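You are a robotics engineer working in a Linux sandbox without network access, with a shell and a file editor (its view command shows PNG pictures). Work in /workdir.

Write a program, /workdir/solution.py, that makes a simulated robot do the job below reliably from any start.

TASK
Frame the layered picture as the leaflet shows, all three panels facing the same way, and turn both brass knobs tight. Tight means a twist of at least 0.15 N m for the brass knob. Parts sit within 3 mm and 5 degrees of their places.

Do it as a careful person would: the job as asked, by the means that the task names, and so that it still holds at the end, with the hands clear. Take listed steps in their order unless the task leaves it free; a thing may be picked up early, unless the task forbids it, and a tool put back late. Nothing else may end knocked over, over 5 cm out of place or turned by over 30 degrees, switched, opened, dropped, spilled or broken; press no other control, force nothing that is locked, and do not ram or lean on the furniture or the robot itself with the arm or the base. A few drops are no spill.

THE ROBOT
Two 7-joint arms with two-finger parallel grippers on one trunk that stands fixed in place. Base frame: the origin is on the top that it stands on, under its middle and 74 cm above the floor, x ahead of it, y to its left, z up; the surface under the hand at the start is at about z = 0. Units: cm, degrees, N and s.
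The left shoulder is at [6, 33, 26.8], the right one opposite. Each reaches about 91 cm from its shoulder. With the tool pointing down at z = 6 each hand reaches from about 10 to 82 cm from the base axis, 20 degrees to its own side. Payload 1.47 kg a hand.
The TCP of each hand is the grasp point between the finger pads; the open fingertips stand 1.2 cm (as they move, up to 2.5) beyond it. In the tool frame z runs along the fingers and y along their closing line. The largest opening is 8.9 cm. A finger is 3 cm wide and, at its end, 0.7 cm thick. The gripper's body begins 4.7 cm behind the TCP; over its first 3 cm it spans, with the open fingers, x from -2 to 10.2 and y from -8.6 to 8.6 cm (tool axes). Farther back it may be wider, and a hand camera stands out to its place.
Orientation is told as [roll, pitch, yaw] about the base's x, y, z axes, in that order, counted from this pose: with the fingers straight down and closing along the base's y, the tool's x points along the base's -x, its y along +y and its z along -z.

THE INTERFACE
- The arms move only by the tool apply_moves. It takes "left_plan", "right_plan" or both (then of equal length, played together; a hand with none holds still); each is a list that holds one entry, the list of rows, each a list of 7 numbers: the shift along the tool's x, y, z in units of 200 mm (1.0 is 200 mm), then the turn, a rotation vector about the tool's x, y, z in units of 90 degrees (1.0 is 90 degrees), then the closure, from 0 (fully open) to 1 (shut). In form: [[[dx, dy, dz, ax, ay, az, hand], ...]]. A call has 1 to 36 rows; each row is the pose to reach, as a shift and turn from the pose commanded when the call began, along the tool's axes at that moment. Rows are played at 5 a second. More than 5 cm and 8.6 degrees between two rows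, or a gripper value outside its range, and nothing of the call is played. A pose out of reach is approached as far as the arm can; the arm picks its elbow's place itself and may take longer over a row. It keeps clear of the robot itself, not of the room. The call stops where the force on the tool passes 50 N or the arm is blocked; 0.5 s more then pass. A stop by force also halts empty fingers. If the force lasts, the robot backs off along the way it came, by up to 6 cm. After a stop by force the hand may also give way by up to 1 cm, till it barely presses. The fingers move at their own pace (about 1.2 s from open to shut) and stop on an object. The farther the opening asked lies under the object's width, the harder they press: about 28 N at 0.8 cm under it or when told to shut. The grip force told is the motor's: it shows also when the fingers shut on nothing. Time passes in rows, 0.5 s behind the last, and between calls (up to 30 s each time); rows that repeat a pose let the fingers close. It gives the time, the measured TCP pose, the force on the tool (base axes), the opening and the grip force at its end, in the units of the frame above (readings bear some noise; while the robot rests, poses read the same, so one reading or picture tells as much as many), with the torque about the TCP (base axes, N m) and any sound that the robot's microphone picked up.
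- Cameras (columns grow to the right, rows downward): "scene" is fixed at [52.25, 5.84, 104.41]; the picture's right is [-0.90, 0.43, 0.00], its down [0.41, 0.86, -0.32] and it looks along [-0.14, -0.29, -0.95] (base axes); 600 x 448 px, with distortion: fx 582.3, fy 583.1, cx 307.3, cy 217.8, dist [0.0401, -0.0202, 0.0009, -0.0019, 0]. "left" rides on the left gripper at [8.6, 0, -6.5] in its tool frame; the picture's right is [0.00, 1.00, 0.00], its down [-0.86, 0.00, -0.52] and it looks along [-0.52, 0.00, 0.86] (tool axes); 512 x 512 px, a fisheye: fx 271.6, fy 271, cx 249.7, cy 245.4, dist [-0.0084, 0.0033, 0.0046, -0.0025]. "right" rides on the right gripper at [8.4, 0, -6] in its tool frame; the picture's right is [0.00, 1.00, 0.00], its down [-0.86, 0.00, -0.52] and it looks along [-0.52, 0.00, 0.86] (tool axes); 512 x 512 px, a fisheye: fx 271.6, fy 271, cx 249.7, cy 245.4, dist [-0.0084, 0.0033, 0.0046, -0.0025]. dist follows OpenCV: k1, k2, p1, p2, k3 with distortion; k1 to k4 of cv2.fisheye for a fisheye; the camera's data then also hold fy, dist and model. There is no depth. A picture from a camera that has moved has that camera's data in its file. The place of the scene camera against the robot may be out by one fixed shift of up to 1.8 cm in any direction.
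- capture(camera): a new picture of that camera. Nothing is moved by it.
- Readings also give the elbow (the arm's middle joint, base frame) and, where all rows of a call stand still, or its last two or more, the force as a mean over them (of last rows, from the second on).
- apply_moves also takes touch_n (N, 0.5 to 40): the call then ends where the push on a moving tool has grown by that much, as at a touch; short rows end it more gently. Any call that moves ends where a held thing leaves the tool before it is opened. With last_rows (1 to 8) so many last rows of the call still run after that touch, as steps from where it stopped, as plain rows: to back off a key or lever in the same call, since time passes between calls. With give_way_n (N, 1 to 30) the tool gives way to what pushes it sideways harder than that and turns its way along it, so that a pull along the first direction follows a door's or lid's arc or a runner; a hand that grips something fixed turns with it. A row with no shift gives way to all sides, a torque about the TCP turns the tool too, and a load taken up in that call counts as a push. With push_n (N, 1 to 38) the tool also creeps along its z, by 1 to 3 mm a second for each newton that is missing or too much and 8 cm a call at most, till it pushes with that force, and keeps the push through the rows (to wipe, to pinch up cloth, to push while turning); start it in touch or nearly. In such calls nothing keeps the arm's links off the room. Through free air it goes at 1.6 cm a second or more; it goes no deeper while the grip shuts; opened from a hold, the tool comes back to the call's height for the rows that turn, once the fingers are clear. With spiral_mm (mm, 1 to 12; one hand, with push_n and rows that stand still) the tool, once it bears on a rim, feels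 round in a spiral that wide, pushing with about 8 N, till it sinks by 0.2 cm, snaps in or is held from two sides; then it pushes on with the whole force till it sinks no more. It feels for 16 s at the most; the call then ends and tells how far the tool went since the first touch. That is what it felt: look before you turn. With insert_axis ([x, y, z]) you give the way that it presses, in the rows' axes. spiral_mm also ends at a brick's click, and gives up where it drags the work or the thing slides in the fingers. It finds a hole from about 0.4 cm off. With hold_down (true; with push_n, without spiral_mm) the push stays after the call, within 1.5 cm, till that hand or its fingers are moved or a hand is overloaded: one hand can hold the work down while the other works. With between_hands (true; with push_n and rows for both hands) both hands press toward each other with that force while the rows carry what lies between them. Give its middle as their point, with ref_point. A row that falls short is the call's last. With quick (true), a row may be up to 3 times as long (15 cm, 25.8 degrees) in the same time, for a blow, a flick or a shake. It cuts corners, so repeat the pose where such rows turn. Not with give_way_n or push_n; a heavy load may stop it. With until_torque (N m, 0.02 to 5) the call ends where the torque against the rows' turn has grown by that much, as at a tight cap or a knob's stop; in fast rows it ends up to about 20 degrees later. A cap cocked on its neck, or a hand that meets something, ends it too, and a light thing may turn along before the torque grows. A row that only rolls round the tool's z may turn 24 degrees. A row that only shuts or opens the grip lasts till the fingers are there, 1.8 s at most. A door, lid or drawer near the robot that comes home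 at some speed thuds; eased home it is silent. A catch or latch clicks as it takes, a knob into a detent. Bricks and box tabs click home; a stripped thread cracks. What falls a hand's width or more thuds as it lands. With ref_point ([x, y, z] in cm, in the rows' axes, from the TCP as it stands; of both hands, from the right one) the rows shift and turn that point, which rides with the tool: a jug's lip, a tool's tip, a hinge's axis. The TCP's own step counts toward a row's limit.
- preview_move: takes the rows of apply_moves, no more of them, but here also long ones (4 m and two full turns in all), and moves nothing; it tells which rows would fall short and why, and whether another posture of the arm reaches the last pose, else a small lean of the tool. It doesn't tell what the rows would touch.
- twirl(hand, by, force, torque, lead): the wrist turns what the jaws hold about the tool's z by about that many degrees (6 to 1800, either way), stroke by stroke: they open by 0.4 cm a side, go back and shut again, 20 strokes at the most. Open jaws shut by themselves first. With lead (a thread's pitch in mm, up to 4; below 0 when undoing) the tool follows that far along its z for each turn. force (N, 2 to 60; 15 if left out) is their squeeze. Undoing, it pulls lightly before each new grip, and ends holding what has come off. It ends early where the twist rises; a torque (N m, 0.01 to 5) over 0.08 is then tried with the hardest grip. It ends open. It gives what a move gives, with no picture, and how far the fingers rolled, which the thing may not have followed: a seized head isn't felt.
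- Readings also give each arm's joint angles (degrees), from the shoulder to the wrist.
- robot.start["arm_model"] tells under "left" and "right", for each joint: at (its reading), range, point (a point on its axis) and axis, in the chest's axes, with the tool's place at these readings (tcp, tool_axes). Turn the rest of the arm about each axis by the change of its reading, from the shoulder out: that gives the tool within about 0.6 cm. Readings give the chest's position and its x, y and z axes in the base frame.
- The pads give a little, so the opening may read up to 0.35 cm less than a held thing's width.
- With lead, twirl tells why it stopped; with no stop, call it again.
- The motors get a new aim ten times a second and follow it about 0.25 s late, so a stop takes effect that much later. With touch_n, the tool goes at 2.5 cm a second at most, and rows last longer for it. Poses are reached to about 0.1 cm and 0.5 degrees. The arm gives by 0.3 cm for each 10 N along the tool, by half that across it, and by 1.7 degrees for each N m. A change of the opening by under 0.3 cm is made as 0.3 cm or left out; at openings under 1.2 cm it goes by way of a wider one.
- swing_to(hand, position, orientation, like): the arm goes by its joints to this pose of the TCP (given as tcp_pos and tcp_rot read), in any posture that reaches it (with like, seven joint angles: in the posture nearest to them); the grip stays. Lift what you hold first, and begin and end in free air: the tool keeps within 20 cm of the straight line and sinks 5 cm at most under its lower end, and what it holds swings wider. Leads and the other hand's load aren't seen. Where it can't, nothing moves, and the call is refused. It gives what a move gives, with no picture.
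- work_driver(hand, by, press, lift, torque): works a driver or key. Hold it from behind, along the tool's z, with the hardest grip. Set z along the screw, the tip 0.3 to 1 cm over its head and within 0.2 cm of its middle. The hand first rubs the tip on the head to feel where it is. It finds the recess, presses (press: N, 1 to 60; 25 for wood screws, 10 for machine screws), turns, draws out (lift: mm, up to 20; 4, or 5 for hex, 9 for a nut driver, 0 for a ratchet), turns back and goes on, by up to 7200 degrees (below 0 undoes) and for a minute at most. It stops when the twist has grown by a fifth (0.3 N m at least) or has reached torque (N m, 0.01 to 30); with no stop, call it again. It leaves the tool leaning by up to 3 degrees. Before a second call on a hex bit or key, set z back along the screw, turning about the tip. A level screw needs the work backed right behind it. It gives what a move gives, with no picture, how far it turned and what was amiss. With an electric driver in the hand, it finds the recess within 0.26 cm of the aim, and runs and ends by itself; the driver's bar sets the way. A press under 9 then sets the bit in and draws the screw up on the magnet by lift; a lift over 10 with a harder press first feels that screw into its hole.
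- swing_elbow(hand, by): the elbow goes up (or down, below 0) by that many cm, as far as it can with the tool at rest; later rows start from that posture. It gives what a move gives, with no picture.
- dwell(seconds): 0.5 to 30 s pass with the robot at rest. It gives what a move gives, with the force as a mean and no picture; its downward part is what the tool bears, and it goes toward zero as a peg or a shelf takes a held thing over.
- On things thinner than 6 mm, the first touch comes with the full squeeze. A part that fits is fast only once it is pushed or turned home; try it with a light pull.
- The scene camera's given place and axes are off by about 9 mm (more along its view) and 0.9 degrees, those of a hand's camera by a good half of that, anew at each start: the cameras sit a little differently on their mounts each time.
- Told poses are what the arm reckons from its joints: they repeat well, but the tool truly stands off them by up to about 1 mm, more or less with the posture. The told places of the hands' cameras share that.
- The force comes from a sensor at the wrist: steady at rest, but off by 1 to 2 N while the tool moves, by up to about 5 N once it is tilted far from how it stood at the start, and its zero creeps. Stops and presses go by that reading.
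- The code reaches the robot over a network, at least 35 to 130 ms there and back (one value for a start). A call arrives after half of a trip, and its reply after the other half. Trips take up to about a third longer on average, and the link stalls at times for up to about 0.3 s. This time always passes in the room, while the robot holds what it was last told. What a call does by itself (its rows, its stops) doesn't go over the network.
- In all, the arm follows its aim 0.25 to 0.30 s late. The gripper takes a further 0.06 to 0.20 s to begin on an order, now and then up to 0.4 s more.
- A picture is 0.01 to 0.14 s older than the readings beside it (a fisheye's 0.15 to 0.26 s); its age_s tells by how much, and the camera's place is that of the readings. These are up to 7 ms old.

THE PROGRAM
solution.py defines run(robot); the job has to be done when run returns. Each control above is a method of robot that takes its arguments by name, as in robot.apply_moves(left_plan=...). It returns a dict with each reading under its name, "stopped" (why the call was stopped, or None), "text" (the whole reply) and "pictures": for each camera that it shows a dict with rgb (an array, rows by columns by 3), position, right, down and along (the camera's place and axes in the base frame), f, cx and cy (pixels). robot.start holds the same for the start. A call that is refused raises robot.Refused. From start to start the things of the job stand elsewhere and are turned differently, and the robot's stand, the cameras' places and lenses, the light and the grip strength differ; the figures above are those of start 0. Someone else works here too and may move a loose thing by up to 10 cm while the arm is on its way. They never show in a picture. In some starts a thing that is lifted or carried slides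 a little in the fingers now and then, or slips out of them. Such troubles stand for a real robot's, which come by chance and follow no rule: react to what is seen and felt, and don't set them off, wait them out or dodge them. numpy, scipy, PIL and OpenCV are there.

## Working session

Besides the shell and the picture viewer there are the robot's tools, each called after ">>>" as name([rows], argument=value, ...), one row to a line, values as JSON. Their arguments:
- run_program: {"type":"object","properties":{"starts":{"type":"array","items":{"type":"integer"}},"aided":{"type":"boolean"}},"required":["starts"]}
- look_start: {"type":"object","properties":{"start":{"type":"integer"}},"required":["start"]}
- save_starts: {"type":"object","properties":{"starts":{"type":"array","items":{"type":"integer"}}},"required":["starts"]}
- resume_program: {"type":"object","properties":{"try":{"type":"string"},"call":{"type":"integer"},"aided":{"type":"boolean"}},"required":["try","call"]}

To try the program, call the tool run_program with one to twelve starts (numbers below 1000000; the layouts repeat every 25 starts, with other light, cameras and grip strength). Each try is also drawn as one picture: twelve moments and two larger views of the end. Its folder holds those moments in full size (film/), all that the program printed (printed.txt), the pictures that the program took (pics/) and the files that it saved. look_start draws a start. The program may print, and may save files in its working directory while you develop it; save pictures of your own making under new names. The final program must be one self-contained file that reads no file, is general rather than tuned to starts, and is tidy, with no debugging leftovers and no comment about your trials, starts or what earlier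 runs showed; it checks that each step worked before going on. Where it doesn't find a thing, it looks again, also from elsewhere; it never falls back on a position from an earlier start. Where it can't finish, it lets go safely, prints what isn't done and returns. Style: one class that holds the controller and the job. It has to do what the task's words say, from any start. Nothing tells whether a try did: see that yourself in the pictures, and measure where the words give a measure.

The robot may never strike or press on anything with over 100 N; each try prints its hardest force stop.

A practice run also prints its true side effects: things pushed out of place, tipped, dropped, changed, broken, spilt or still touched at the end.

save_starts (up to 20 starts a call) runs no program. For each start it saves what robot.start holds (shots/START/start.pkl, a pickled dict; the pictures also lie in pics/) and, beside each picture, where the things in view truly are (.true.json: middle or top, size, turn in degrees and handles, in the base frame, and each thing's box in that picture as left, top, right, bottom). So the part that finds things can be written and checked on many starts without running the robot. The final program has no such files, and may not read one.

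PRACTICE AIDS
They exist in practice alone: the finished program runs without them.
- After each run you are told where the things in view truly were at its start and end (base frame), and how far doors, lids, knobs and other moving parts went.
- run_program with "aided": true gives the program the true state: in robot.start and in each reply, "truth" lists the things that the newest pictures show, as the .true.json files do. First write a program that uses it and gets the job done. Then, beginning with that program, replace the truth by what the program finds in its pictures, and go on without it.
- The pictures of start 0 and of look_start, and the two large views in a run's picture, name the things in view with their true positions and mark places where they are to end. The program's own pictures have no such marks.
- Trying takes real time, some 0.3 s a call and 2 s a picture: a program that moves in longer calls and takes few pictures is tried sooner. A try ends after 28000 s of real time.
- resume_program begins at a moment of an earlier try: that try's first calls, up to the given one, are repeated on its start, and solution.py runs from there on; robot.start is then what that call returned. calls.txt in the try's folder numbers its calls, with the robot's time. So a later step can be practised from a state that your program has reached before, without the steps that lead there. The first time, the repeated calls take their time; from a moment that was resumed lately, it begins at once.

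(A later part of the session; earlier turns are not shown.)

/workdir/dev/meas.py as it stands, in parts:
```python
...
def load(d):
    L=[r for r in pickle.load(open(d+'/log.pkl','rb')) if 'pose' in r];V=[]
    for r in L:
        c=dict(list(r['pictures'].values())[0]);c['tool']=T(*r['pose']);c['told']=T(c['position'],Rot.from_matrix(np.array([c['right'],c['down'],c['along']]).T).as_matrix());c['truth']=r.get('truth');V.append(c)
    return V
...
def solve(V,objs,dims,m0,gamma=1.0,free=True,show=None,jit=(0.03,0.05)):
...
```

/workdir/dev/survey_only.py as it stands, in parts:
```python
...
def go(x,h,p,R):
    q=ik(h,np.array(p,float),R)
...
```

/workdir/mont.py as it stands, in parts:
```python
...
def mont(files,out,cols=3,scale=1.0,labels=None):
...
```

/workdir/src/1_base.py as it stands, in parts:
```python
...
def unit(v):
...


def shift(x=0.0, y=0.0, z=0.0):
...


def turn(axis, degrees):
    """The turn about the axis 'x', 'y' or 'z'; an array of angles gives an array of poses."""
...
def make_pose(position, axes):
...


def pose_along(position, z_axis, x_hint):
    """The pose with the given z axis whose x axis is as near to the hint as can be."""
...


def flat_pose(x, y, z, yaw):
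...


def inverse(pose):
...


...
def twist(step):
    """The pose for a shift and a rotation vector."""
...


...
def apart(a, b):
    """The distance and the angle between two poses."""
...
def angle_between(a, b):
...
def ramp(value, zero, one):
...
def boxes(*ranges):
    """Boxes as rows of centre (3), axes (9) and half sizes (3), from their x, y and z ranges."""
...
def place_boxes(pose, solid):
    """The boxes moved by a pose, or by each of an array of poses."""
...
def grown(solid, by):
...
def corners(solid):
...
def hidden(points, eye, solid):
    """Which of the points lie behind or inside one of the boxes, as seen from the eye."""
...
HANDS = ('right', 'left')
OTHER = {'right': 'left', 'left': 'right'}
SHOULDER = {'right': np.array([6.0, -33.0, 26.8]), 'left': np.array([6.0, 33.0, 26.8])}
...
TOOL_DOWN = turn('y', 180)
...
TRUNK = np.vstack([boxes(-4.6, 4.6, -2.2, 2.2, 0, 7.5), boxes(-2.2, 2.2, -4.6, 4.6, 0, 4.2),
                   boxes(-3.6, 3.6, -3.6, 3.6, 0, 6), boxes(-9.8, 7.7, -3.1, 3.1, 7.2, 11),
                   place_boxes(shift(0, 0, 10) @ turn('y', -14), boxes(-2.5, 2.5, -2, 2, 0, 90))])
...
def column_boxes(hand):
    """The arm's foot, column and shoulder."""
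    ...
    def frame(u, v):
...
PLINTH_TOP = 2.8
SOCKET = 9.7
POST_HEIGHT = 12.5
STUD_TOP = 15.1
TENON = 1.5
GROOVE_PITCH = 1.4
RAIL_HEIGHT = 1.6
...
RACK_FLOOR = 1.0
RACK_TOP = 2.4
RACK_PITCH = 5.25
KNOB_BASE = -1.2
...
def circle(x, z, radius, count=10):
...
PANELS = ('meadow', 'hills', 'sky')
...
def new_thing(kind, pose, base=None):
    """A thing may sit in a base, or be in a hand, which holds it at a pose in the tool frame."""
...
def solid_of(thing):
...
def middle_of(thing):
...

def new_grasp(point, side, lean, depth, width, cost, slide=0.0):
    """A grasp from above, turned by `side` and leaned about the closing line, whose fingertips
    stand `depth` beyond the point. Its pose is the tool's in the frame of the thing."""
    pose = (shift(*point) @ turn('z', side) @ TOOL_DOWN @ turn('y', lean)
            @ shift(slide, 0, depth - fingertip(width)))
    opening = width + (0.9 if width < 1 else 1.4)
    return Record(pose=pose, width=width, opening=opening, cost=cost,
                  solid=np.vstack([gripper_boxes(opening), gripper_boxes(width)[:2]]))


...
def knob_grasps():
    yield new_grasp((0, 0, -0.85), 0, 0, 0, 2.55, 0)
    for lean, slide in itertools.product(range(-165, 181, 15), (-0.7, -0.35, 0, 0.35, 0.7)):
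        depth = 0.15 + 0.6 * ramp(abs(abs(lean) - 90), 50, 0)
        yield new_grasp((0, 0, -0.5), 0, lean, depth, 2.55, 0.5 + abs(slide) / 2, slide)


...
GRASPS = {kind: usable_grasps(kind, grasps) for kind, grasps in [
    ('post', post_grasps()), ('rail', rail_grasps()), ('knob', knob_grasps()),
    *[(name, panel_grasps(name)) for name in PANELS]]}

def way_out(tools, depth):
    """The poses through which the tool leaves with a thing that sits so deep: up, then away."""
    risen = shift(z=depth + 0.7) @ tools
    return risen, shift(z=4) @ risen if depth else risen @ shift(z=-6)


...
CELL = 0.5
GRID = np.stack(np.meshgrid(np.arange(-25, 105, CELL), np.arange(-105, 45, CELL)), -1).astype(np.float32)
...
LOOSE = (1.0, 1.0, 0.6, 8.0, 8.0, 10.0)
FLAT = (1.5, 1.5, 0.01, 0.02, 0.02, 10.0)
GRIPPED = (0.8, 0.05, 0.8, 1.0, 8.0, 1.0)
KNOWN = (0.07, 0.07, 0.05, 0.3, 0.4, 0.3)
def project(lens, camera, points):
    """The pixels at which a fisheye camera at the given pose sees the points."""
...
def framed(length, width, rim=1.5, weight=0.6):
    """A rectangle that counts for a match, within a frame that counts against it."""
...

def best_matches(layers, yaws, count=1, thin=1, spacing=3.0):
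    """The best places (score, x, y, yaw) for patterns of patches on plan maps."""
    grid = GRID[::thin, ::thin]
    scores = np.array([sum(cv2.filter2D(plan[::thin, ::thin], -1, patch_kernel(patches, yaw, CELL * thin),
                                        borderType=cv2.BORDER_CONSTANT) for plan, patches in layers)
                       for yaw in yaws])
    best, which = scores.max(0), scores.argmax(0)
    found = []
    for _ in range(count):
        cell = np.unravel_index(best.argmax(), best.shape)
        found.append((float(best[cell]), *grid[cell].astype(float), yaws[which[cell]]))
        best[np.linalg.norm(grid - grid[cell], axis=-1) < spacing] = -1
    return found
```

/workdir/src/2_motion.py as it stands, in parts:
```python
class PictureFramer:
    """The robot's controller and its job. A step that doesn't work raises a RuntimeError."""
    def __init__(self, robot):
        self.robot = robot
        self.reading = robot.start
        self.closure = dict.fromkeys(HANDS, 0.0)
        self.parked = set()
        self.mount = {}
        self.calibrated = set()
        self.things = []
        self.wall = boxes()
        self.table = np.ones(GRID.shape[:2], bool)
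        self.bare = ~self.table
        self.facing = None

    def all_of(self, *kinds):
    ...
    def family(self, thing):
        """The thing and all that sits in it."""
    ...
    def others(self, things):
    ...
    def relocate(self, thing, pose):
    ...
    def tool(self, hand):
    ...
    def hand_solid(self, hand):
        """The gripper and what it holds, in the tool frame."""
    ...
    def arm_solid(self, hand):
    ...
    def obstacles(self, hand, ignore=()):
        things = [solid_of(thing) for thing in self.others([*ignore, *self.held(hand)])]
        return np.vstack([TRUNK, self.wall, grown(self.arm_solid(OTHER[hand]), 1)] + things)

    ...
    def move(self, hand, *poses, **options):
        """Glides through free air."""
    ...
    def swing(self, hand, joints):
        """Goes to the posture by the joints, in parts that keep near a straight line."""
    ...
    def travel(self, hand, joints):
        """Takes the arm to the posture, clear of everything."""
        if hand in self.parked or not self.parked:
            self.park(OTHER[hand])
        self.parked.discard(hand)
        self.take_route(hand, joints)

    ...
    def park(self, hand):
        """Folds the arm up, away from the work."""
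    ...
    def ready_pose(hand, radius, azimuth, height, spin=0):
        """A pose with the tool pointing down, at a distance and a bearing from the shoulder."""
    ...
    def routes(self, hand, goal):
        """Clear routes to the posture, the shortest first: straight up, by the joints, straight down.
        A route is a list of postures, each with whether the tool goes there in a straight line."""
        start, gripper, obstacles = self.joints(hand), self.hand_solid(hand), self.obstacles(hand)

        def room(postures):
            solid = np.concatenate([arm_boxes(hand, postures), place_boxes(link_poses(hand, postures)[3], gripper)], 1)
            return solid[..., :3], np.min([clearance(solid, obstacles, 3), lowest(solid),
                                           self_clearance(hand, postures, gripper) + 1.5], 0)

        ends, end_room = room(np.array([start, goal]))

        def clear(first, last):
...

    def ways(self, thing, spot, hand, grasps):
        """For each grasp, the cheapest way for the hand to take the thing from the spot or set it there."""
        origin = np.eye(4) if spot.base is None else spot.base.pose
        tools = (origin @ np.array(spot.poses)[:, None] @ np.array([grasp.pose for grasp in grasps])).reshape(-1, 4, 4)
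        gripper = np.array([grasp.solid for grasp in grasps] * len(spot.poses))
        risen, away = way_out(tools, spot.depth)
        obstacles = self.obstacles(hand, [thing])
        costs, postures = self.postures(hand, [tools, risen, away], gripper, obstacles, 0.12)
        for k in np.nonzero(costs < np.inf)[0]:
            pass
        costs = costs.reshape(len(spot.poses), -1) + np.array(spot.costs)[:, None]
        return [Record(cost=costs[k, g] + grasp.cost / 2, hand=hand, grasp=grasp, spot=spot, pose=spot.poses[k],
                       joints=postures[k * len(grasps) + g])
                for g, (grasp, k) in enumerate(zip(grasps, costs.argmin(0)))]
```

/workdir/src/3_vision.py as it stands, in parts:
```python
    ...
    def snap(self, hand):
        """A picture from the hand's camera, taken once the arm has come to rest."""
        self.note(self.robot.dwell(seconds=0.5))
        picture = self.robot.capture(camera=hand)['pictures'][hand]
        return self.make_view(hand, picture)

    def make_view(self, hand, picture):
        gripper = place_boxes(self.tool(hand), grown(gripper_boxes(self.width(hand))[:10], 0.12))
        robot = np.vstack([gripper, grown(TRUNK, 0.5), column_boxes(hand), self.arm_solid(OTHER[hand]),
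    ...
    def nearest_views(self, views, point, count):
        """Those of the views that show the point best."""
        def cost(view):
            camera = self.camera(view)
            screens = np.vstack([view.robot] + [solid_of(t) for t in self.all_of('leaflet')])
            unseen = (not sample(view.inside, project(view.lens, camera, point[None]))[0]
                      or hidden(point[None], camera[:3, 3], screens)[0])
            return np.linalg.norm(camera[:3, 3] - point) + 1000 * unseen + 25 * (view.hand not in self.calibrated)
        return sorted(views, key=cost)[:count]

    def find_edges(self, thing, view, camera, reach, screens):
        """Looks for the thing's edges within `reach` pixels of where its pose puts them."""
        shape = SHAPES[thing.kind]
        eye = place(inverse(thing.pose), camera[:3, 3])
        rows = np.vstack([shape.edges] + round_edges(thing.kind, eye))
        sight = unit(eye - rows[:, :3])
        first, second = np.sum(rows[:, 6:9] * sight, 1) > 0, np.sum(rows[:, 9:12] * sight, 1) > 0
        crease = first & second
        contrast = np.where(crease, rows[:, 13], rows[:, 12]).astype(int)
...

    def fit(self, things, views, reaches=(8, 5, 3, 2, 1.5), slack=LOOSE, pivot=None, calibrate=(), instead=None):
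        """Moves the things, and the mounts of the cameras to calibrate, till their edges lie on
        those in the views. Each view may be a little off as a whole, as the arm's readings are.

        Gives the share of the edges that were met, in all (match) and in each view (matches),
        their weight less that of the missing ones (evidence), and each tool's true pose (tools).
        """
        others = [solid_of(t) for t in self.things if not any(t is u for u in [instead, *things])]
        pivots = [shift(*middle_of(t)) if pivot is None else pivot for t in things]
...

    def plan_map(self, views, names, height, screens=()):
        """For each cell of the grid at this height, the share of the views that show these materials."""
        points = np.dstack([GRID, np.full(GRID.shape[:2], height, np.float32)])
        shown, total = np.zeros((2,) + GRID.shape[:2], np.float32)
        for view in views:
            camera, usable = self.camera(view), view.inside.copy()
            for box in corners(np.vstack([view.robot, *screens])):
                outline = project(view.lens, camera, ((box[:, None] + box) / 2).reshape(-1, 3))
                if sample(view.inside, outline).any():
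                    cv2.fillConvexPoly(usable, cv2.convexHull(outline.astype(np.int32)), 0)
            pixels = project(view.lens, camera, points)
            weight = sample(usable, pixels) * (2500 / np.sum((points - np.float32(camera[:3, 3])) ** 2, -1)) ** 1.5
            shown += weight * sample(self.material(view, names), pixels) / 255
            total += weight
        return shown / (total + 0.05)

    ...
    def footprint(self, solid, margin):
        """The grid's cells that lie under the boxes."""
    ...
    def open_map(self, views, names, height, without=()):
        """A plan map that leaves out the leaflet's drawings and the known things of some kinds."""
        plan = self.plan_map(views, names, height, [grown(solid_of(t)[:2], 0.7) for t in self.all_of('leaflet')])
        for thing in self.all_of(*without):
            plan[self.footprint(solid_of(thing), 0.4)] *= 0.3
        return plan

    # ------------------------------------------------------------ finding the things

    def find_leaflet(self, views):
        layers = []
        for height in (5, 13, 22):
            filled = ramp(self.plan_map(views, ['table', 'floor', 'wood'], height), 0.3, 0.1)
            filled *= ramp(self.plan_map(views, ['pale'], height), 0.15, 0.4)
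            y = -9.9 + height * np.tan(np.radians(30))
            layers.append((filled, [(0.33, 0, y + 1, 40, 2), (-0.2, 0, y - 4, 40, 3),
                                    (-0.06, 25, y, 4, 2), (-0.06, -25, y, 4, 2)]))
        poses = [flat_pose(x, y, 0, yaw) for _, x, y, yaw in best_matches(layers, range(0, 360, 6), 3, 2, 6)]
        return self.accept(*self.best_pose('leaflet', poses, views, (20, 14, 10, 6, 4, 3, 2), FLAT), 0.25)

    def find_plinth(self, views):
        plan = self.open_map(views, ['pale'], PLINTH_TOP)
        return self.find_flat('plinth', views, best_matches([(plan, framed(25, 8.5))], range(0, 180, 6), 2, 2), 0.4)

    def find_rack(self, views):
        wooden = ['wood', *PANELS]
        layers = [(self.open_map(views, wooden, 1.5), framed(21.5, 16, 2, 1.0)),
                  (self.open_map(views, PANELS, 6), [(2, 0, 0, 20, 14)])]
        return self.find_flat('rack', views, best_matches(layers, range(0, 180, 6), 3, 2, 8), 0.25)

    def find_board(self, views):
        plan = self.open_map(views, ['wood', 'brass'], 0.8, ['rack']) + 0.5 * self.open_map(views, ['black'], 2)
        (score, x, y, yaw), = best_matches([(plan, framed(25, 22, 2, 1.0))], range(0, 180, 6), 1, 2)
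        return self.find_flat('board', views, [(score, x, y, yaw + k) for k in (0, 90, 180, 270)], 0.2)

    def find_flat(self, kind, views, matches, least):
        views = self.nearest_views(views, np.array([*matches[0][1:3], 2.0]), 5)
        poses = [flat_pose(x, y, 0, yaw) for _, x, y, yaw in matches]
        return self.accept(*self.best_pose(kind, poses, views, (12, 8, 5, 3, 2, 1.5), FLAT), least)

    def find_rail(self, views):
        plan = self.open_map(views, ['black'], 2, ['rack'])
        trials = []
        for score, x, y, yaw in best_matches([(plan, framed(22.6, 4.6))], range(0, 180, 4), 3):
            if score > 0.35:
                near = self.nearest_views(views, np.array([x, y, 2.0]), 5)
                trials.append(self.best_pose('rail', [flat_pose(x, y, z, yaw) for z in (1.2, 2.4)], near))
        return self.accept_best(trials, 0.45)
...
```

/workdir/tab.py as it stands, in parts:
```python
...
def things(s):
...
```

```bash
cd /workdir && python3 - <<'E'
s=open('src/2_motion.py').read()
s=s.replace('''        if hand in self.parked or not self.parked:
            self.park(OTHER[hand])
''','''        self.park(OTHER[hand])
''')
s=s.replace("        self.facing = None\n","")
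s=s.replace("return np.vstack([TRUNK, self.wall, grown(self.arm_solid(OTHER[hand]), 1)] + things)","return np.vstack([TRUNK, self.wall, column_boxes(OTHER[hand])] + things)")
s=s.replace("""        start, gripper, obstacles = self.joints(hand), self.hand_solid(hand), self.obstacles(hand)
""","""        start, gripper = self.joints(hand), self.hand_solid(hand)
        obstacles = np.vstack([self.obstacles(hand), grown(self.arm_solid(OTHER[hand]), 1)])
""")
s=s[:s.index("    def ways(self")]+'''    def ways(self, thing, spot, hand, grasps):
        """For each grasp that can do it, the best way to take the thing from the spot or set it there."""
        if not grasps:
            return []
        tools = np.array([spot_pose(spot, pose) @ grasp.pose for pose in spot.poses for grasp in grasps])
        gripper = np.array([grasp.solid for grasp in grasps] * len(spot.poses))
        costs, postures = self.postures(hand, [tools, *way_out(tools, spot.depth)], gripper,
                                        self.obstacles(hand, [thing]), 0.12)
        costs = costs.reshape(len(spot.poses), -1) + np.array(spot.costs)[:, None]
        return [Record(cost=costs[k, g] + grasp.cost / 2, hand=hand, grasp=grasp, spot=spot, pose=spot.poses[k],
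                       joints=postures[k * len(grasps) + g])
                for g, (grasp, k) in enumerate(zip(grasps, costs.argmin(0))) if costs[k, g] < np.inf]

    def transfers(self, thing, source, targets):
        """For each target that can be reached, the cheapest pair of ways that takes the thing there."""
        found = {}
        for hand in HANDS:
            effort = 0.7 * (hand in self.parked) + 1.0 * (hand not in self.calibrated)
            picks = sorted(self.ways(thing, source, hand, GRASPS[thing.kind]), key=lambda way: way.cost)[:200]
            picks = {id(way.grasp): way for way in picks}
            for k, target in enumerate(targets):
                grasps = [way.grasp for way in picks.values() if way.grasp.exact or not target.final]
                for put in self.ways(thing, target, hand, grasps):
                    pick = picks[id(put.grasp)]
                    transfer = Record(cost=effort + pick.cost + put.cost, pick=pick, put=put)
                    if k not in found or transfer.cost < found[k].cost:
                        found[k] = transfer
        return sorted(found.values(), key=lambda transfer: transfer.cost)

    def plan(self, thing, source, goals, rests, regrasps):
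        """The first transfer of the cheapest series that takes the thing to a goal, or None."""
        options = self.transfers(thing, source, goals)[:1]
        if regrasps and not (options and options[0].cost < 6):
            for transfer in self.transfers(thing, source, rests)[:6]:
                onward = self.plan(thing, transfer.put.spot, goals, rests, regrasps - 1)
                if onward:
                    transfer.cost += 2.5 + onward.cost
                    options.append(transfer)
        return min(options, key=lambda transfer: transfer.cost, default=None)

'''
open('src/2_motion.py','w').write(s)

s=open('src/1_base.py').read()
s=s.replace('''def new_grasp(point, side, lean, depth, width, cost, slide=0.0):
    """A grasp from above, turned by `side` and leaned about the closing line, whose fingertips
    stand `depth` beyond the point. Its pose is the tool's in the frame of the thing."""''','''def new_grasp(point, side, lean, depth, width, cost, slide=0.0, exact=True):
    """A grasp from above, turned by `side` and leaned about the closing line, whose fingertips
    stand `depth` beyond the point. Its pose is the tool's in the frame of the thing. Only an exact
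    one will do for fitting the thing into the frame."""''')
s=s.replace("opening=opening, cost=cost,\n","opening=opening, cost=cost, exact=exact,\n")
s=s.replace("0.5 + abs(slide) / 2, slide)","0.5 + abs(slide) / 2, slide, False)")
s=s.replace('''def way_out(''','''def new_spot(base, poses, depth=0.0, drops=(0,), final=False):
    """A place for a thing: poses that are all as good, in the frame of a base or of the room, how
    deep it sits there, and the heights from which it may be let go."""
    return Record(base=base, depth=depth, final=final, poses=[shift(z=drop) @ pose for drop in drops for pose in poses],
                  costs=[np.sqrt(drop) for drop in drops for _ in poses])


def spot_pose(spot, pose):
    return pose if spot.base is None else spot.base.pose @ pose


def way_out(''')
open('src/1_base.py','w').write(s)

s=open('src/3_vision.py').read()
a=s.index("    def fit(self");b=s.index("    def plan_map(")
s=s[:a]+'''    def fit(self, thing, views, reaches=(8, 5, 3, 2, 1.5), slack=LOOSE, calibrate=(), ignore=()):
        """Moves the thing with all that sits in it, and the mounts of the cameras to calibrate, till
        its edges lie on those in the views. Each view but the last may be a little off as a whole,
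        as the arm's readings are.

        Gives the weight of the edges in sight (seen), the share of them that was met (match), and
        the weight of those met less a part of those missed (evidence).
        """
        members = self.family(thing)
        screens = [grown(np.vstack([boxes()] + [solid_of(t) for t in self.others([member, *ignore])]), -0.08)
                   for member in members]
        pivot = self.tool(thing.hand) @ shift(z=1.5) if thing.hand else shift(*middle_of(thing))
        tools = [view.tool for view in views]
        errors = [(0.4, 0.4) if view.hand not in {*self.calibrated, *calibrate} else
                  (0.001, 0.001) if view is views[-1] and not calibrate else (0.045, 0.07) for view in views]
        spread = np.r_[slack, (1, 1, 1, 0.7, 0.7, 0.7) * len(calibrate), np.repeat(errors, 3)]
        moved = np.zeros(len(spread))
        for reach in reaches:
            normal, right, met, seen = np.diag(spread ** -2.0), -moved / spread ** 2, 0.0, 0.0
            for (member, screen), (k, view) in itertools.product(zip(members, screens), enumerate(views)):
                camera = tools[k] @ self.mount[view.hand]
                edges = self.find_edges(member, view, camera, reach, screen)
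                if edges is None:
                    continue
                blocks = {0: (pivot, 1), 1 + len(calibrate) + k: (tools[k], -1)}
                if view.hand in calibrate:
                    blocks[1 + calibrate.index(view.hand)] = (camera, -1)
                columns = np.concatenate([6 * block + np.arange(6) for block in blocks])
                slopes = np.hstack([sign * part @ frame[:3, :3] for frame, sign in blocks.values() for part in (
                    edges.gain, np.radians(np.cross(edges.points - frame[:3, 3], edges.gain)))])
                weight = edges.weight * edges.strength / (max(0.4, reach / 2.5) ** 2 + edges.offset ** 2)
                normal[np.ix_(columns, columns)] += slopes.T @ (slopes * weight[:, None])
                right[columns] += slopes.T @ (weight * edges.offset)
                met += np.sum(edges.weight * edges.strength * np.exp(-(edges.offset / 1.2) ** 2))
                seen += edges.weight.sum()
            change = np.linalg.solve(normal, right)
            moved += change
            steps = iter(change.reshape(-1, 6))
            self.relocate(thing, pivot @ twist(next(steps)) @ inverse(pivot) @ thing.pose)
            for hand in calibrate:
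                self.mount[hand] = self.mount[hand] @ twist(next(steps))
            tools = [tool @ twist(next(steps)) for tool in tools]
        return Record(seen=seen, match=met / (seen + 1), evidence=met - 0.35 * seen, pose=thing.pose)

    def best_fit(self, thing, poses, views, *settings):
        """Fits the thing from each of the poses and keeps the fit with most evidence. Its lead tells
        how far it is ahead of the next."""
        fits = []
        for pose in poses:
            self.relocate(thing, pose)
            fits.append(self.fit(thing, views, *settings))
        fits.sort(key=lambda fit: -fit.evidence)
        fits[0].lead = fits[0].evidence - fits[min(1, len(fits) - 1)].evidence
        self.relocate(thing, fits[0].pose)
        return fits[0]

    def refresh(self, thing, view):
        """Corrects a thing's pose by one new view. False if the view shows that it isn't there."""
        slack, before = GRIPPED if thing.hand else FLAT, thing.pose
        near = self.best_fit(thing, [before], [view], (3, 2, 1.5), np.minimum(slack, KNOWN))
        far = self.best_fit(thing, [before], [view], (16, 11, 7, 5, 3, 2, 1.5), slack)
        fit = far if far.match > max(near.match + 0.08, 0.45) else near
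        self.relocate(thing, fit.pose)
        if thing.hand:
            thing.hold = inverse(view.tool) @ thing.pose
        return fit.seen < 6 or fit.match > 0.4

'''+s[b:]
s=s.replace("calibrate=(), ignore=()):","calibrate=()):").replace("self.others([member, *ignore])","self.others([member])")
s=s.replace('''        picture = self.robot.capture(camera=hand)['pictures'][hand]
        return self.make_view(hand, picture)

    def make_view(self, hand, picture):
''','''        return self.make_view(hand, self.robot.capture(camera=hand)['pictures'][hand])

    def make_view(self, hand, picture):
        if hand not in self.mount:
            axes = Rotation.from_matrix(np.column_stack([picture[name] for name in ('right', 'down', 'along')]))
            self.mount[hand] = inverse(self.tool(hand)) @ make_pose(picture['position'], axes.as_matrix())
''')
s=s.replace('''        """Those of the views that show the point best."""''','''        """Those of the views that show the point best, the very best last."""''')
s=s.replace("return sorted(views, key=cost)[:count]","return sorted(views, key=cost, reverse=True)[-count:]")
s=s.replace('''    def find_edges(self''','''    def look_round(self, points, distance, ignore=(), hands=HANDS, spin=0.0):
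        """Gives one view of the points after the other, from different sides. With spin, the hand
        is also turned differently for each."""
        middle, options = points.mean(0), []
        for hand in sorted(hands, key=lambda hand: hand in self.parked):
            tools = np.array([
                flat_pose(*middle, yaw) @ TOOL_DOWN @ turn('y', lean)
                @ shift(*(-distance * scale * unit(np.array([x, y, 1])) - self.mount[hand][:3, 3]))
                for yaw in range(0, 360, 30) for lean in (-20, 0, 20) for x in (0.1, -0.5) for y in (-0.5, 0, 0.5)
                for scale in (1, 1.35)])
            costs, postures = self.postures(hand, [tools], self.hand_solid(hand), self.obstacles(hand), 3)
            eyes, screens = (tools @ self.mount[hand])[:, :3, 3], self.obstacles(hand, ignore)
            for k in np.nonzero(costs < np.inf)[0]:
                unseen = hidden(points, eyes[k], np.vstack([screens, column_boxes(hand)]))
                costs[k] += 4 * unseen.mean() + 2 * (np.linalg.norm(eyes[k] - middle) / distance - 1)
            options.append((np.sort(costs)[30], hand, tools, eyes, costs, postures))
            if options[-1][0] < 1.5:
                break
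        _, hand, tools, eyes, costs, postures = min(options, key=lambda option: option[0])
        if len(hands) > 1:
            self.calibrate(hand)
        while costs.min() < np.inf:
            k = np.argmin(costs + np.linalg.norm(postures - self.joints(hand), axis=1) / 200)
            self.travel(hand, postures[k])
            yield self.snap(hand)
            costs += 2 * ramp(angle_between(eyes - middle, eyes[k] - middle), 60, 5)
            costs += spin * ramp(angle_between(tools[:, :3, 0], tools[k, :3, 0]), 150, 0)
        raise RuntimeError('there is no place to look from')

    def find_edges(self''')
a=s.index("    # ------------------------------------------------------------ finding the things")
s=s[:a].replace('''        """A plan map that leaves out the leaflet's drawings and the known things of some kinds."""''','''        """A plan map of the table that leaves out the leaflet's drawings and the known things of some kinds."""''').replace('''*= 0.3
        return plan''','''*= 0.3
        return plan * self.table''')+'''    # ------------------------------------------------------------ finding the things

    def find(self, kind, views):
        """Looks in the views for one more thing of this kind, and adds it to the known ones."""
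        propose, reaches, slack, least = {
            'leaflet': (self.leaflet_poses, (20, 14, 10, 6, 4, 3, 2), FLAT, 0.25),
            'plinth': (self.plinth_poses, (12, 8, 5, 3, 2, 1.5), FLAT, 0.4),
            'rack': (self.rack_poses, (12, 8, 5, 3, 2, 1.5), FLAT, 0.25),
            'board': (self.board_poses, (12, 8, 5, 3, 2, 1.5), FLAT, 0.2),
            'rail': (self.rail_poses, (8, 5, 3, 2, 1.5), LOOSE, 0.45),
            'post': (self.post_poses, (10, 7, 5, 3, 2, 1.5), LOOSE, 0.4),
            'knob': (self.knob_poses, (8, 5, 3, 2, 1.5), LOOSE, 0.35),
        }.get(kind, (self.panel_poses, (5, 3, 2, 1.5), (0.2, 0.2, 0.1, 3, 1, 1), 0.4))
        fits = []
        for poses in propose(views, kind):
            thing = new_thing(kind, poses[0])
            fit = self.best_fit(thing, poses, self.nearest_views(views, middle_of(thing), 6), reaches, slack)
            if all(np.linalg.norm(middle_of(thing) - middle_of(twin)) > 1.8 for twin in self.all_of(kind)):
                fits.append(fit)
        fits = [fit for fit in fits if fit.match > least]
        if not fits:
            return None
        self.things.append(new_thing(kind, max(fits, key=lambda fit: fit.evidence / (fit.seen + 20)).pose))
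        return self.things[-1]

    def leaflet_poses(self, views, _):
        layers = []
        for height in (5, 13, 22):
            filled = ramp(self.plan_map(views, ['table', 'floor', 'wood'], height), 0.3, 0.1)
            filled *= ramp(self.plan_map(views, ['pale'], height), 0.15, 0.4)
            y = -9.9 + height * np.tan(np.radians(30))
            layers.append((filled, [(0.33, 0, y + 1, 40, 2), (-0.2, 0, y - 4, 40, 3),
                                    (-0.06, 25, y, 4, 2), (-0.06, -25, y, 4, 2)]))
        return [[flat_pose(x, y, 0, yaw)] for x, y, yaw in best_matches(layers, range(0, 360, 6), 0, 3, 2, 6)]

    def plinth_poses(self, views, _):
        layers = [(self.open_map(views, ['pale'], PLINTH_TOP), framed(25, 8.5))]
        return [[flat_pose(x, y, 0, yaw)] for x, y, yaw in best_matches(layers, range(0, 180, 6), 0.2, 2, 2)]

    def rack_poses(self, views, _):
        layers = [(self.open_map(views, ['wood', *PANELS], 1.5), framed(21.5, 16, 2, 1.0)),
                  (self.open_map(views, ['meadow', 'sky'], 6), [(1, 0, 0, 20, 14)])]
        return [[flat_pose(x, y, 0, yaw + k) for k in (0, 90)]
                for x, y, yaw in best_matches(layers, range(0, 180, 6), 0.2, 4, 2, 6)]

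    def board_poses(self, views, _):
        plan = self.open_map(views, ['wood', 'brass'], 0.8, ['rack']) + 0.5 * self.open_map(views, ['black'], 2)
        return [[flat_pose(x, y, 0, yaw + k) for k in (0, 90, 180, 270)]
                for x, y, yaw in best_matches([(plan, framed(25, 22, 2, 1.0))], range(0, 180, 6), 0.2, 2, 2)]

    def rail_poses(self, views, _):
        layers = [(self.open_map(views, ['black'], 2, ['rack']), framed(22.6, 4.6))]
        return [[flat_pose(x, y, z, yaw) for z in (1.2, 2.4)]
                for x, y, yaw in best_matches(layers, range(0, 180, 4), 0.35, 3)]

    def post_poses(self, views, _):
        known = ['rail', 'post']
        upright = np.min([self.open_map(views, ['black'], z, known) for z in (5, 9, 13)], axis=0)
        for x, y, _ in best_matches([(upright, [(1, 0, 0, 2, 2), (-0.5, 0, 0, 10, 10)])], [0], 0.25, 4):
            yield [flat_pose(x, y, 2.1, yaw) @ shift(-0.2) for yaw in range(0, 180, 30)]
        lying = self.open_map(views, ['black'], 2.5, known)
        for x, y, yaw in best_matches([(lying, framed(12.5, 4.6))], range(0, 180, 6), 0.3, 3):
            yield [flat_pose(x, y, z, yaw + k) @ turn('y', -90) @ shift(-0.2, 0, -POST_HEIGHT / 2)
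                   for k in (0, 180) for z in (1.5, 3.3)]

    def knob_poses(self, views, _):
        layers = [(self.open_map(views, ['brass'], 1.8, ['knob']), [(1, 0, 0, 2, 2), (-0.5, 0, 0, 6, 6)])]
        return [[pose_along((x, y, 1.7), axis, X) for axis in (Z, X, -X, Y, -Y)]
                for x, y, _ in best_matches(layers, [0], 0.2, 4)]

    def panel_poses(self, views, _):
        return [[rack.pose @ slot] for rack in self.all_of('rack') for slot in self.free_slots(rack)]

    def free_slots(self, rack):
        """The poses that a panel can have in the rack's empty slots."""
        taken = [(inverse(rack.pose) @ panel.pose)[:3, 3] for panel in self.all_of(*PANELS)]
        slots = [flat_pose(0, k * RACK_PITCH, RACK_FLOOR, yaw) for k in (-1, 0, 1) for yaw in (0, 180)]
        return [slot for slot in slots if all(np.linalg.norm(slot[:3, 3] - point) > 2 for point in taken)]

    def find_table(self, views, leaflet):
        """Finds the table's outline and its bare parts. The wall rises behind the leaflet."""
        bare = (self.open_map(views, ['table'], 0) > 0.5).astype(np.uint8)
        self.bare = cv2.morphologyEx(bare, cv2.MORPH_OPEN, np.ones((7, 7))) > 0
        (x, y), (length, width), yaw = cv2.minAreaRect(GRID[self.bare])
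        middle = flat_pose(x, y, 0, yaw)
        self.table = self.footprint(place_boxes(middle, boxes(-length / 2, length / 2, -width / 2, width / 2, 0, 0)), 0)
        across = middle[:3, int(length > width)]
        back = across * np.sign(across @ leaflet.pose[:3, 1])
        near = min(length, width) / 2
        self.wall = place_boxes(pose_along(middle[:3, 3], Z, back), boxes(near, near + 50, -200, 200, 0, 200))

'''
open('src/3_vision.py','w').write(s)
s=open('src/1_base.py').read()
s=s.replace('''def best_matches(layers, yaws, count=1, thin=1, spacing=3.0):
    """The best places (score, x, y, yaw) for patterns of patches on plan maps."""''','''def best_matches(layers, yaws, least, count, thin=1, spacing=3.0):
    """The best places (x, y, yaw) for patterns of patches on plan maps."""''')
s=s.replace('''    for _ in range(count):
        cell = np.unravel_index(best.argmax(), best.shape)
        found.append((float(best[cell]), *grid[cell].astype(float), yaws[which[cell]]))''','''    while len(found) < count and best.max() > least:
        cell = np.unravel_index(best.argmax(), best.shape)
        found.append((*grid[cell].astype(float), yaws[which[cell]]))''')
open('src/1_base.py','w').write(s)
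E
cat > src/4_job.py <<'E'
    # ------------------------------------------------------------ the survey

    def survey(self):
        """Looks the table over from high up and finds the things on it."""
        for hand in ('left', 'right'):
            self.move(hand, shift(z=42 - self.tool(hand)[2, 3]) @ self.tool(hand))
        views = []
        for hand, *stop in SURVEY:
            tools = self.ready_pose(hand, *stop)[None]
            self.swing(hand, self.postures(hand, [tools], self.hand_solid(hand), TRUNK, 0)[1][0])
            views.append(self.snap(hand))
        self.map_table(views)

    def map_table(self, views):
        leaflet = self.find('leaflet', views)
        if leaflet is None:
            raise RuntimeError('the leaflet was not found')
        self.find_table(views, leaflet)
        plinth = self.find('plinth', views)
        if plinth is None:
            raise RuntimeError('the plinth was not found')
        self.fit(plinth, views, (10, 6, 4, 3, 2, 1.5), FLAT, HANDS)
        self.calibrated = {'right'}
        for kind in ('rack', 'sky', 'hills', 'meadow', 'board', 'rail', 'post', 'post', 'knob', 'knob'):
            self.find(kind, views)
        self.calibrated = set()

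    def calibrate(self, hand):
        """Finds how the hand's camera sits on its mount, from views of the plinth."""
        if hand not in self.calibrated:
            plinth, = self.all_of('plinth')
            looks = self.look_round(corners(solid_of(plinth))[0, 1::2], 22, [plinth], [hand], 2.0)
            self.fit(plinth, list(itertools.islice(looks, 4)), (10, 6, 4, 3, 2, 1.5), FLAT, (hand,))
            self.calibrated.add(hand)

    # ------------------------------------------------------------ places

    def goals(self, kind):
        """The places in the frame that are open to a part of this kind."""
        plinth, = self.all_of('plinth')
        top = PLINTH_TOP + POST_HEIGHT
        if kind == 'rail':
            poses = [flat_pose(0, 0, top + RAIL_HEIGHT / 2, yaw) for yaw in (0, 180)]
            return [new_spot(plinth, poses, STUD_TOP - POST_HEIGHT, final=True)]
        if kind in PANELS:
            groove = shift(0, (PANELS.index(kind) - 1) * GROOVE_PITCH, PLINTH_TOP)
            spots = [new_spot(plinth, [turn('z', yaw) @ groove], POST_HEIGHT, (0, 1, 2, 4), True) for yaw in (0, 180)]
            return [spot for spot in spots if all(apart(spot_pose(spot, spot.poses[0]), panel.pose)[1] < 90
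                                                  for panel in self.all_of(*PANELS) if panel.done)]
        if kind == 'post':
            spots = [new_spot(plinth, [turn('z', yaw) @ shift(-SOCKET, 0, PLINTH_TOP)], TENON, final=True)
                     for yaw in (0, 180)]
        else:
            spots = [new_spot(plinth, shift(x, 0, top + RAIL_HEIGHT - KNOB_BASE) @ SPINS, 1.0, final=True)
                     for x in (SOCKET, -SOCKET)]
        return [spot for spot in spots if all(apart(spot_pose(spot, spot.poses[0]), twin.pose)[0] > 5
                                              for twin in self.all_of(kind) if twin.done)]

    def rests(self, thing):
        """The places where a part may be put down to be grasped anew."""
        if thing.kind in PANELS:
            return [new_spot(rack, [slot], RACK_TOP - RACK_FLOOR)
                    for rack in self.all_of('rack') for slot in self.free_slots(rack)]
        places = [flat_pose(x, y, 0, yaw) for x, y in self.bare_places(thing) for yaw in range(0, 360, 45)]
        if thing.kind == 'rail':
            return [new_spot(None, [pose @ shift(z=RAIL_HEIGHT / 2)]) for pose in places]
        if thing.kind == 'knob':
            drops = (0, 0.25, 0.5)
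            return [new_spot(None, pose @ shift(z=-KNOB_BASE) @ SPINS, drops=drops) for pose in places[::8]] + [
                new_spot(None, pose @ shift(z=1.28) @ turn('y', 90) @ SPINS[::6], drops=drops) for pose in places]
        return [new_spot(goal.base, [goal.poses[0] @ turn('z', 180)], TENON) for goal in self.goals('post')] + [
            new_spot(None, [pose @ shift(z=1) @ turn('y', side) @ shift(-0.2, 0, -POST_HEIGHT / 2)])
            for pose in places for side in (90, -90)]

    def bare_places(self, thing):
        """Places on the bare table, near the plinth, with room for the thing and the hand."""
        bare = self.bare & ~self.footprint(np.vstack([TRUNK] + [solid_of(t) for t in self.others([thing])]), 0)
        room = cv2.distanceTransform(bare.astype(np.uint8), cv2.DIST_L2, 5) * CELL
        needed = np.linalg.norm(corners(solid_of(thing)) - middle_of(thing), axis=-1).max()
        reach = np.min([np.abs(np.linalg.norm(GRID - SHOULDER[hand][:2], axis=-1) - 45) for hand in HANDS], 0)
        away = np.linalg.norm(GRID - self.all_of('plinth')[0].pose[:2, 3], axis=-1)
        score = np.where(room > needed, np.minimum(room, needed + 8) - np.maximum(reach - 15, 0) - away / 10, -np.inf)
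        places = []
        while len(places) < 2 and score.max() > -np.inf:
            places.append(GRID[np.unravel_index(score.argmax(), score.shape)].astype(float))
            score[np.linalg.norm(GRID - places[-1], axis=-1) < 15] = -np.inf
        return places

    def source(self, thing):
        """The place where the thing is now."""
        if thing.kind == 'knob':
            thing.pose = pose_along(thing.pose[:3, 3], thing.pose[:3, 2], Z)
            return new_spot(thing, SPINS)
        if thing.kind in PANELS:
            spot = new_spot(thing, turn('x', np.array([0, -4, 4])), RACK_TOP - RACK_FLOOR)
            spot.costs = [0, 0.4, 0.4]
            return spot
        return new_spot(thing, [np.eye(4)], TENON if thing.kind == 'post' and thing.pose[2, 2] > 0.9 else 0)
E
cat > dev/off.py <<'E'
import sys,glob,pickle,time,os
sys.path.insert(0,'/workdir')
import numpy as np,cv2
from mont import mont
np.set_printoptions(precision=2,suppress=True,linewidth=170)
open('/tmp/sol.py','w').write(''.join(open(f).read() for f in sorted(glob.glob('/workdir/src/[1-9]*.py'))))
exec(compile(open('/tmp/sol.py').read(),'/tmp/sol.py','exec'))
class Dummy:
    start={}
def overlay(F,view,things=None,scale=2,size=None,gamma=.7):
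    cam=F.camera(view);things=things or F.things
    c=np.array([256,200.]) if size is None else project(view.lens,cam,middle_of(things[0])[None])[0].clip(60,450)
    size=size or (int(512*scale),int(400*scale))
    M=np.array([[scale,0,size[0]/2-scale*c[0]],[0,scale,size[1]/2-scale*c[1]]],float)
    im=cv2.warpAffine((255*(view.lens['rgb'][:,:,::-1]/255.)**gamma).astype(np.uint8),M,size,flags=cv2.INTER_CUBIC)
    for t in things:
        e=F.find_edges(t,view,cam,2,grown(np.vstack([boxes()]+[solid_of(u) for u in F.things if u is not t]),-.08))
        if e is None: continue
        for p,o,s in zip(project(view.lens,cam,e.points)@M[:,:2].T+M[:,2],e.offset,e.strength):
            cv2.circle(im,tuple(np.round(p).astype(int)),1,(0,255,0) if abs(o)<1 and s>.4 else (0,0,255),-1)
    return im
def survey(d):
    F=PictureFramer(Dummy);V=[]
    for r in pickle.load(open(d+'/log.pkl','rb')):
        (h,c),=r['pictures'].items();F.reading=r['reading']
        V.append(F.make_view(h,c))
    return F,V
E
cat > t.py <<'E'
exec(open('dev/off.py').read())
from tab import things
for d in sorted(glob.glob('runs/008*'))[:int(sys.argv[1])]:
    F,V=survey(d);th=things(int(d[-3:])%25);s=d[-3:];t00=time.time()
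    F.map_table(V);F.calibrated={'right'}
    for t in F.things:
        e,u=min(((np.linalg.norm(middle_of(t)-u['centre']),u) for u in th if t.kind in u['name'].split()[-1:]+u['name'].split()[:1]),default=(-1,None),key=lambda a:a[0])
        m=F.fit(t,F.nearest_views(V,middle_of(t),5),(2,1.5)).match
        s+=f' {t.kind[:2]} {e:.1f}/{m*100:.0f}'
        if t.kind in PANELS and u and t.pose[:3,0]@turn('z',u['yaw'])[:3,0]<0: s+='FLIP'
    print(s,len(F.things),f'{time.time()-t00:.0f}s',F.wall[0,:2].round())
    pickle.dump(F,open(f'/tmp/F{int(d[-3:])%25}.pkl','wb'))
E
python3 t.py 12
```

```text
101 le 0.6/61 pl 0.0/94 ra 0.0/56 sk 0.1/71 hi 0.2/79 me 0.2/74FLIP bo 0.1/73 ra 0.0/88 po 0.1/79 po 0.1/62 kn 0.1/77 kn 0.3/74 12 9s [-18. -80.]
102 le 0.3/64 pl 0.1/94 ra 0.0/55 sk 0.0/80 hi 0.3/73 me 0.3/71 bo -1.0/68 ra 0.2/89 po 0.1/74 po 0.1/59 kn 0.2/81 kn 0.1/76 12 8s [97. 16.]
104 le 0.2/83 pl 0.0/94 ra 0.0/57 sk 0.0/76 hi 0.3/76 me 0.3/71 bo 0.1/76 ra 0.0/86 po 0.1/75 po 0.1/77 kn 0.1/72 kn 0.1/65 12 8s [95. 17.]
106 le 0.4/69 pl 0.1/94 ra 0.0/59 sk 0.1/80 hi 0.2/83 me 0.2/78 bo 0.1/68 ra 0.2/90 po 0.1/58 po 0.1/59 kn 0.5/57 kn 0.4/63 12 9s [-19. -79.]
109 le 0.3/77 pl 0.1/93 ra 0.2/51 sk 0.1/74 hi 0.3/78 me 0.3/56FLIP bo 0.2/61 ra 0.0/76 po 0.2/47 kn 0.1/75 kn 0.1/73 11 7s [95. 16.]
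113 le 0.2/75 pl 0.0/93 ra 0.2/56 sk 0.1/80 hi 0.3/81 me 0.3/79FLIP bo 0.2/67 ra 0.2/78 po 0.2/68 po 0.3/59 kn 0.2/78 kn 0.4/63 12 8s [-19. -79.]
114 le 0.2/67 pl 0.0/95 ra 0.1/58 sk 0.0/76 hi 0.3/80 me 0.3/72 bo 0.0/71 ra 0.1/89 po 0.1/81 po 0.1/61 kn 0.2/85 kn 0.1/86 12 7s [98. 15.]
116 le 0.3/72 pl 0.1/93 ra -1.0/52 sk 0.1/66 hi 0.3/71 me 0.3/62 bo 0.1/64 ra 0.1/86 po 0.0/64 kn 0.1/68 kn 0.4/52 11 8s [97. 16.]
118 le 1.0/23 pl 0.1/92 ra 0.1/55 sk 0.1/76 hi 0.2/57 me 0.2/62 bo 0.1/69 ra 0.2/87 po 0.1/80 po 0.1/80 kn 0.1/71 kn 0.2/58 12 11s [-18. -79.]
120 le 0.1/77 pl 0.1/94 ra 0.1/59 sk 0.1/74 hi 0.4/76 me 0.2/74FLIP bo 0.1/72 ra 0.2/91 po 0.1/72 po 0.2/55 kn 0.2/70 kn 0.2/51 12 10s [-18. -80.]
123 le 0.7/34 pl 0.2/88 ra 0.1/53 sk 0.0/67 hi 0.3/60 me 0.5/65 bo 0.0/64 ra 0.1/86 po 0.2/75 po 0.3/66 kn 0.2/78 kn 22.3/57 12 8s [-19. -78.]
124 le 1.1/59 pl 0.1/94 ra -1.0/59 sk 0.1/75 hi 0.3/78 me 0.3/63 bo -1.0/67 ra 0.1/88 po 0.1/73 kn 0.2/73 kn 0.6/53 11 8s [97. 16.]
```

```bash
cd /workdir && cat > t2.py <<'E'
exec(open('dev/off.py').read())
from tab import things
out=[]
for n in (109,116,124):
    _,V=survey(f'runs/008_start{n}');F=pickle.load(open(f'/tmp/F{n%25}.pkl','rb'))
    print(n,[u['centre'] for u in things(n%25) if 'post' in u['name']],[middle_of(t) for t in F.all_of('post')])
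    for poses in F.post_poses(V,0):
        t=new_thing('post',poses[0]);m=middle_of(t);near=F.nearest_views(V,m,6)
        f=F.best_fit(t,poses,near,(10,7,5,3,2,1.5),LOOSE);print('  ',m,middle_of(t),round(f.match,2),round(f.seen))
    up=np.min([F.open_map(V,['black'],z,['rail','post']) for z in (5,9,13)],0)
    out+=[cv2.resize((np.dstack([up,F.bare*.3,F.open_map(V,['black'],2.5)])[::-1][150:,110:]*255).astype(np.uint8),(400,400)),overlay(F,V[4],scale=1)]
mont(out,'v/a.png',2,1)
E
python3 t2.py
```

```text
109 [[53.0, -72.3, 3.2], [67.7, -55.7, 8.3]] [array([ 52.97, -72.2 ,   3.3 ])]
   [ 94.5 -90.5   8.9] [ 95.02 -90.09   9.  ] 0.24 10
   [  88.  -103.     8.9] [  88.33 -102.97    9.01] 0.09 14
   [ 86.5 -98.5   8.9] [ 86.9  -98.25   8.96] 0.07 15
   [ 94.  -97.    8.9] [ 93.64 -97.61   9.02] 0.19 15
   [70.94  2.18  1.5 ] [69.77  2.84  1.44] 0.23 25
   [68.17  5.48  1.5 ] [68.51  5.16  1.29] 0.25 34
   [67.33  0.48  1.5 ] [67.28  0.13  1.4 ] 0.27 18
116 [[72.2, -68.1, 9.1], [65.2, -53.2, 8.3]] [array([ 72.19, -68.11,   9.14])]
   [ -8.5 -23.    8.9] [ -9.32 -23.31   8.79] 0.07 47
   [ 94.5 -91.5   8.9] [ 95.51 -91.72   9.51] 0.21 14
   [ 92.  -94.    8.9] [ 91.16 -94.59   8.76] 0.13 15
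   [ 94.  -97.    8.9] [ 93.77 -97.71   9.12] 0.18 15
   [ 97.06 -94.82   1.5 ] [ 97.5  -94.48   3.41] 0.25 20
   [  91.18 -100.94    1.5 ] [  91.37 -101.18    3.7 ] 0.26 19
   [ 95.22 -97.48   1.5 ] [ 95.32 -97.62   3.5 ] 0.21 19
124 [[68.0, -70.3, 1.8], [65.7, -53.9, 8.3]] [array([ 68.03, -70.39,   1.83])]
   [  3.5 -39.    8.9] [  3.72 -38.35   9.03] 0.22 59
   [-14.  -21.5   8.9] [-14.15 -20.67   9.07] 0.07 42
   [ 93.5 -91.5   8.9] [ 94.31 -90.7    8.91] 0.11 10
   [  88.  -104.     8.9] [  86.93 -104.74    8.91] 0.23 20
   [ 98.13 -96.41   1.5 ] [ 98.61 -96.69   1.87] 0.28 20
   [  91.52 -101.78    1.5 ] [  93.06 -101.74    1.85] 0.26 18
   [ 94.22 -99.98   1.5 ] [  93.85 -100.09    3.21] 0.27 18
```

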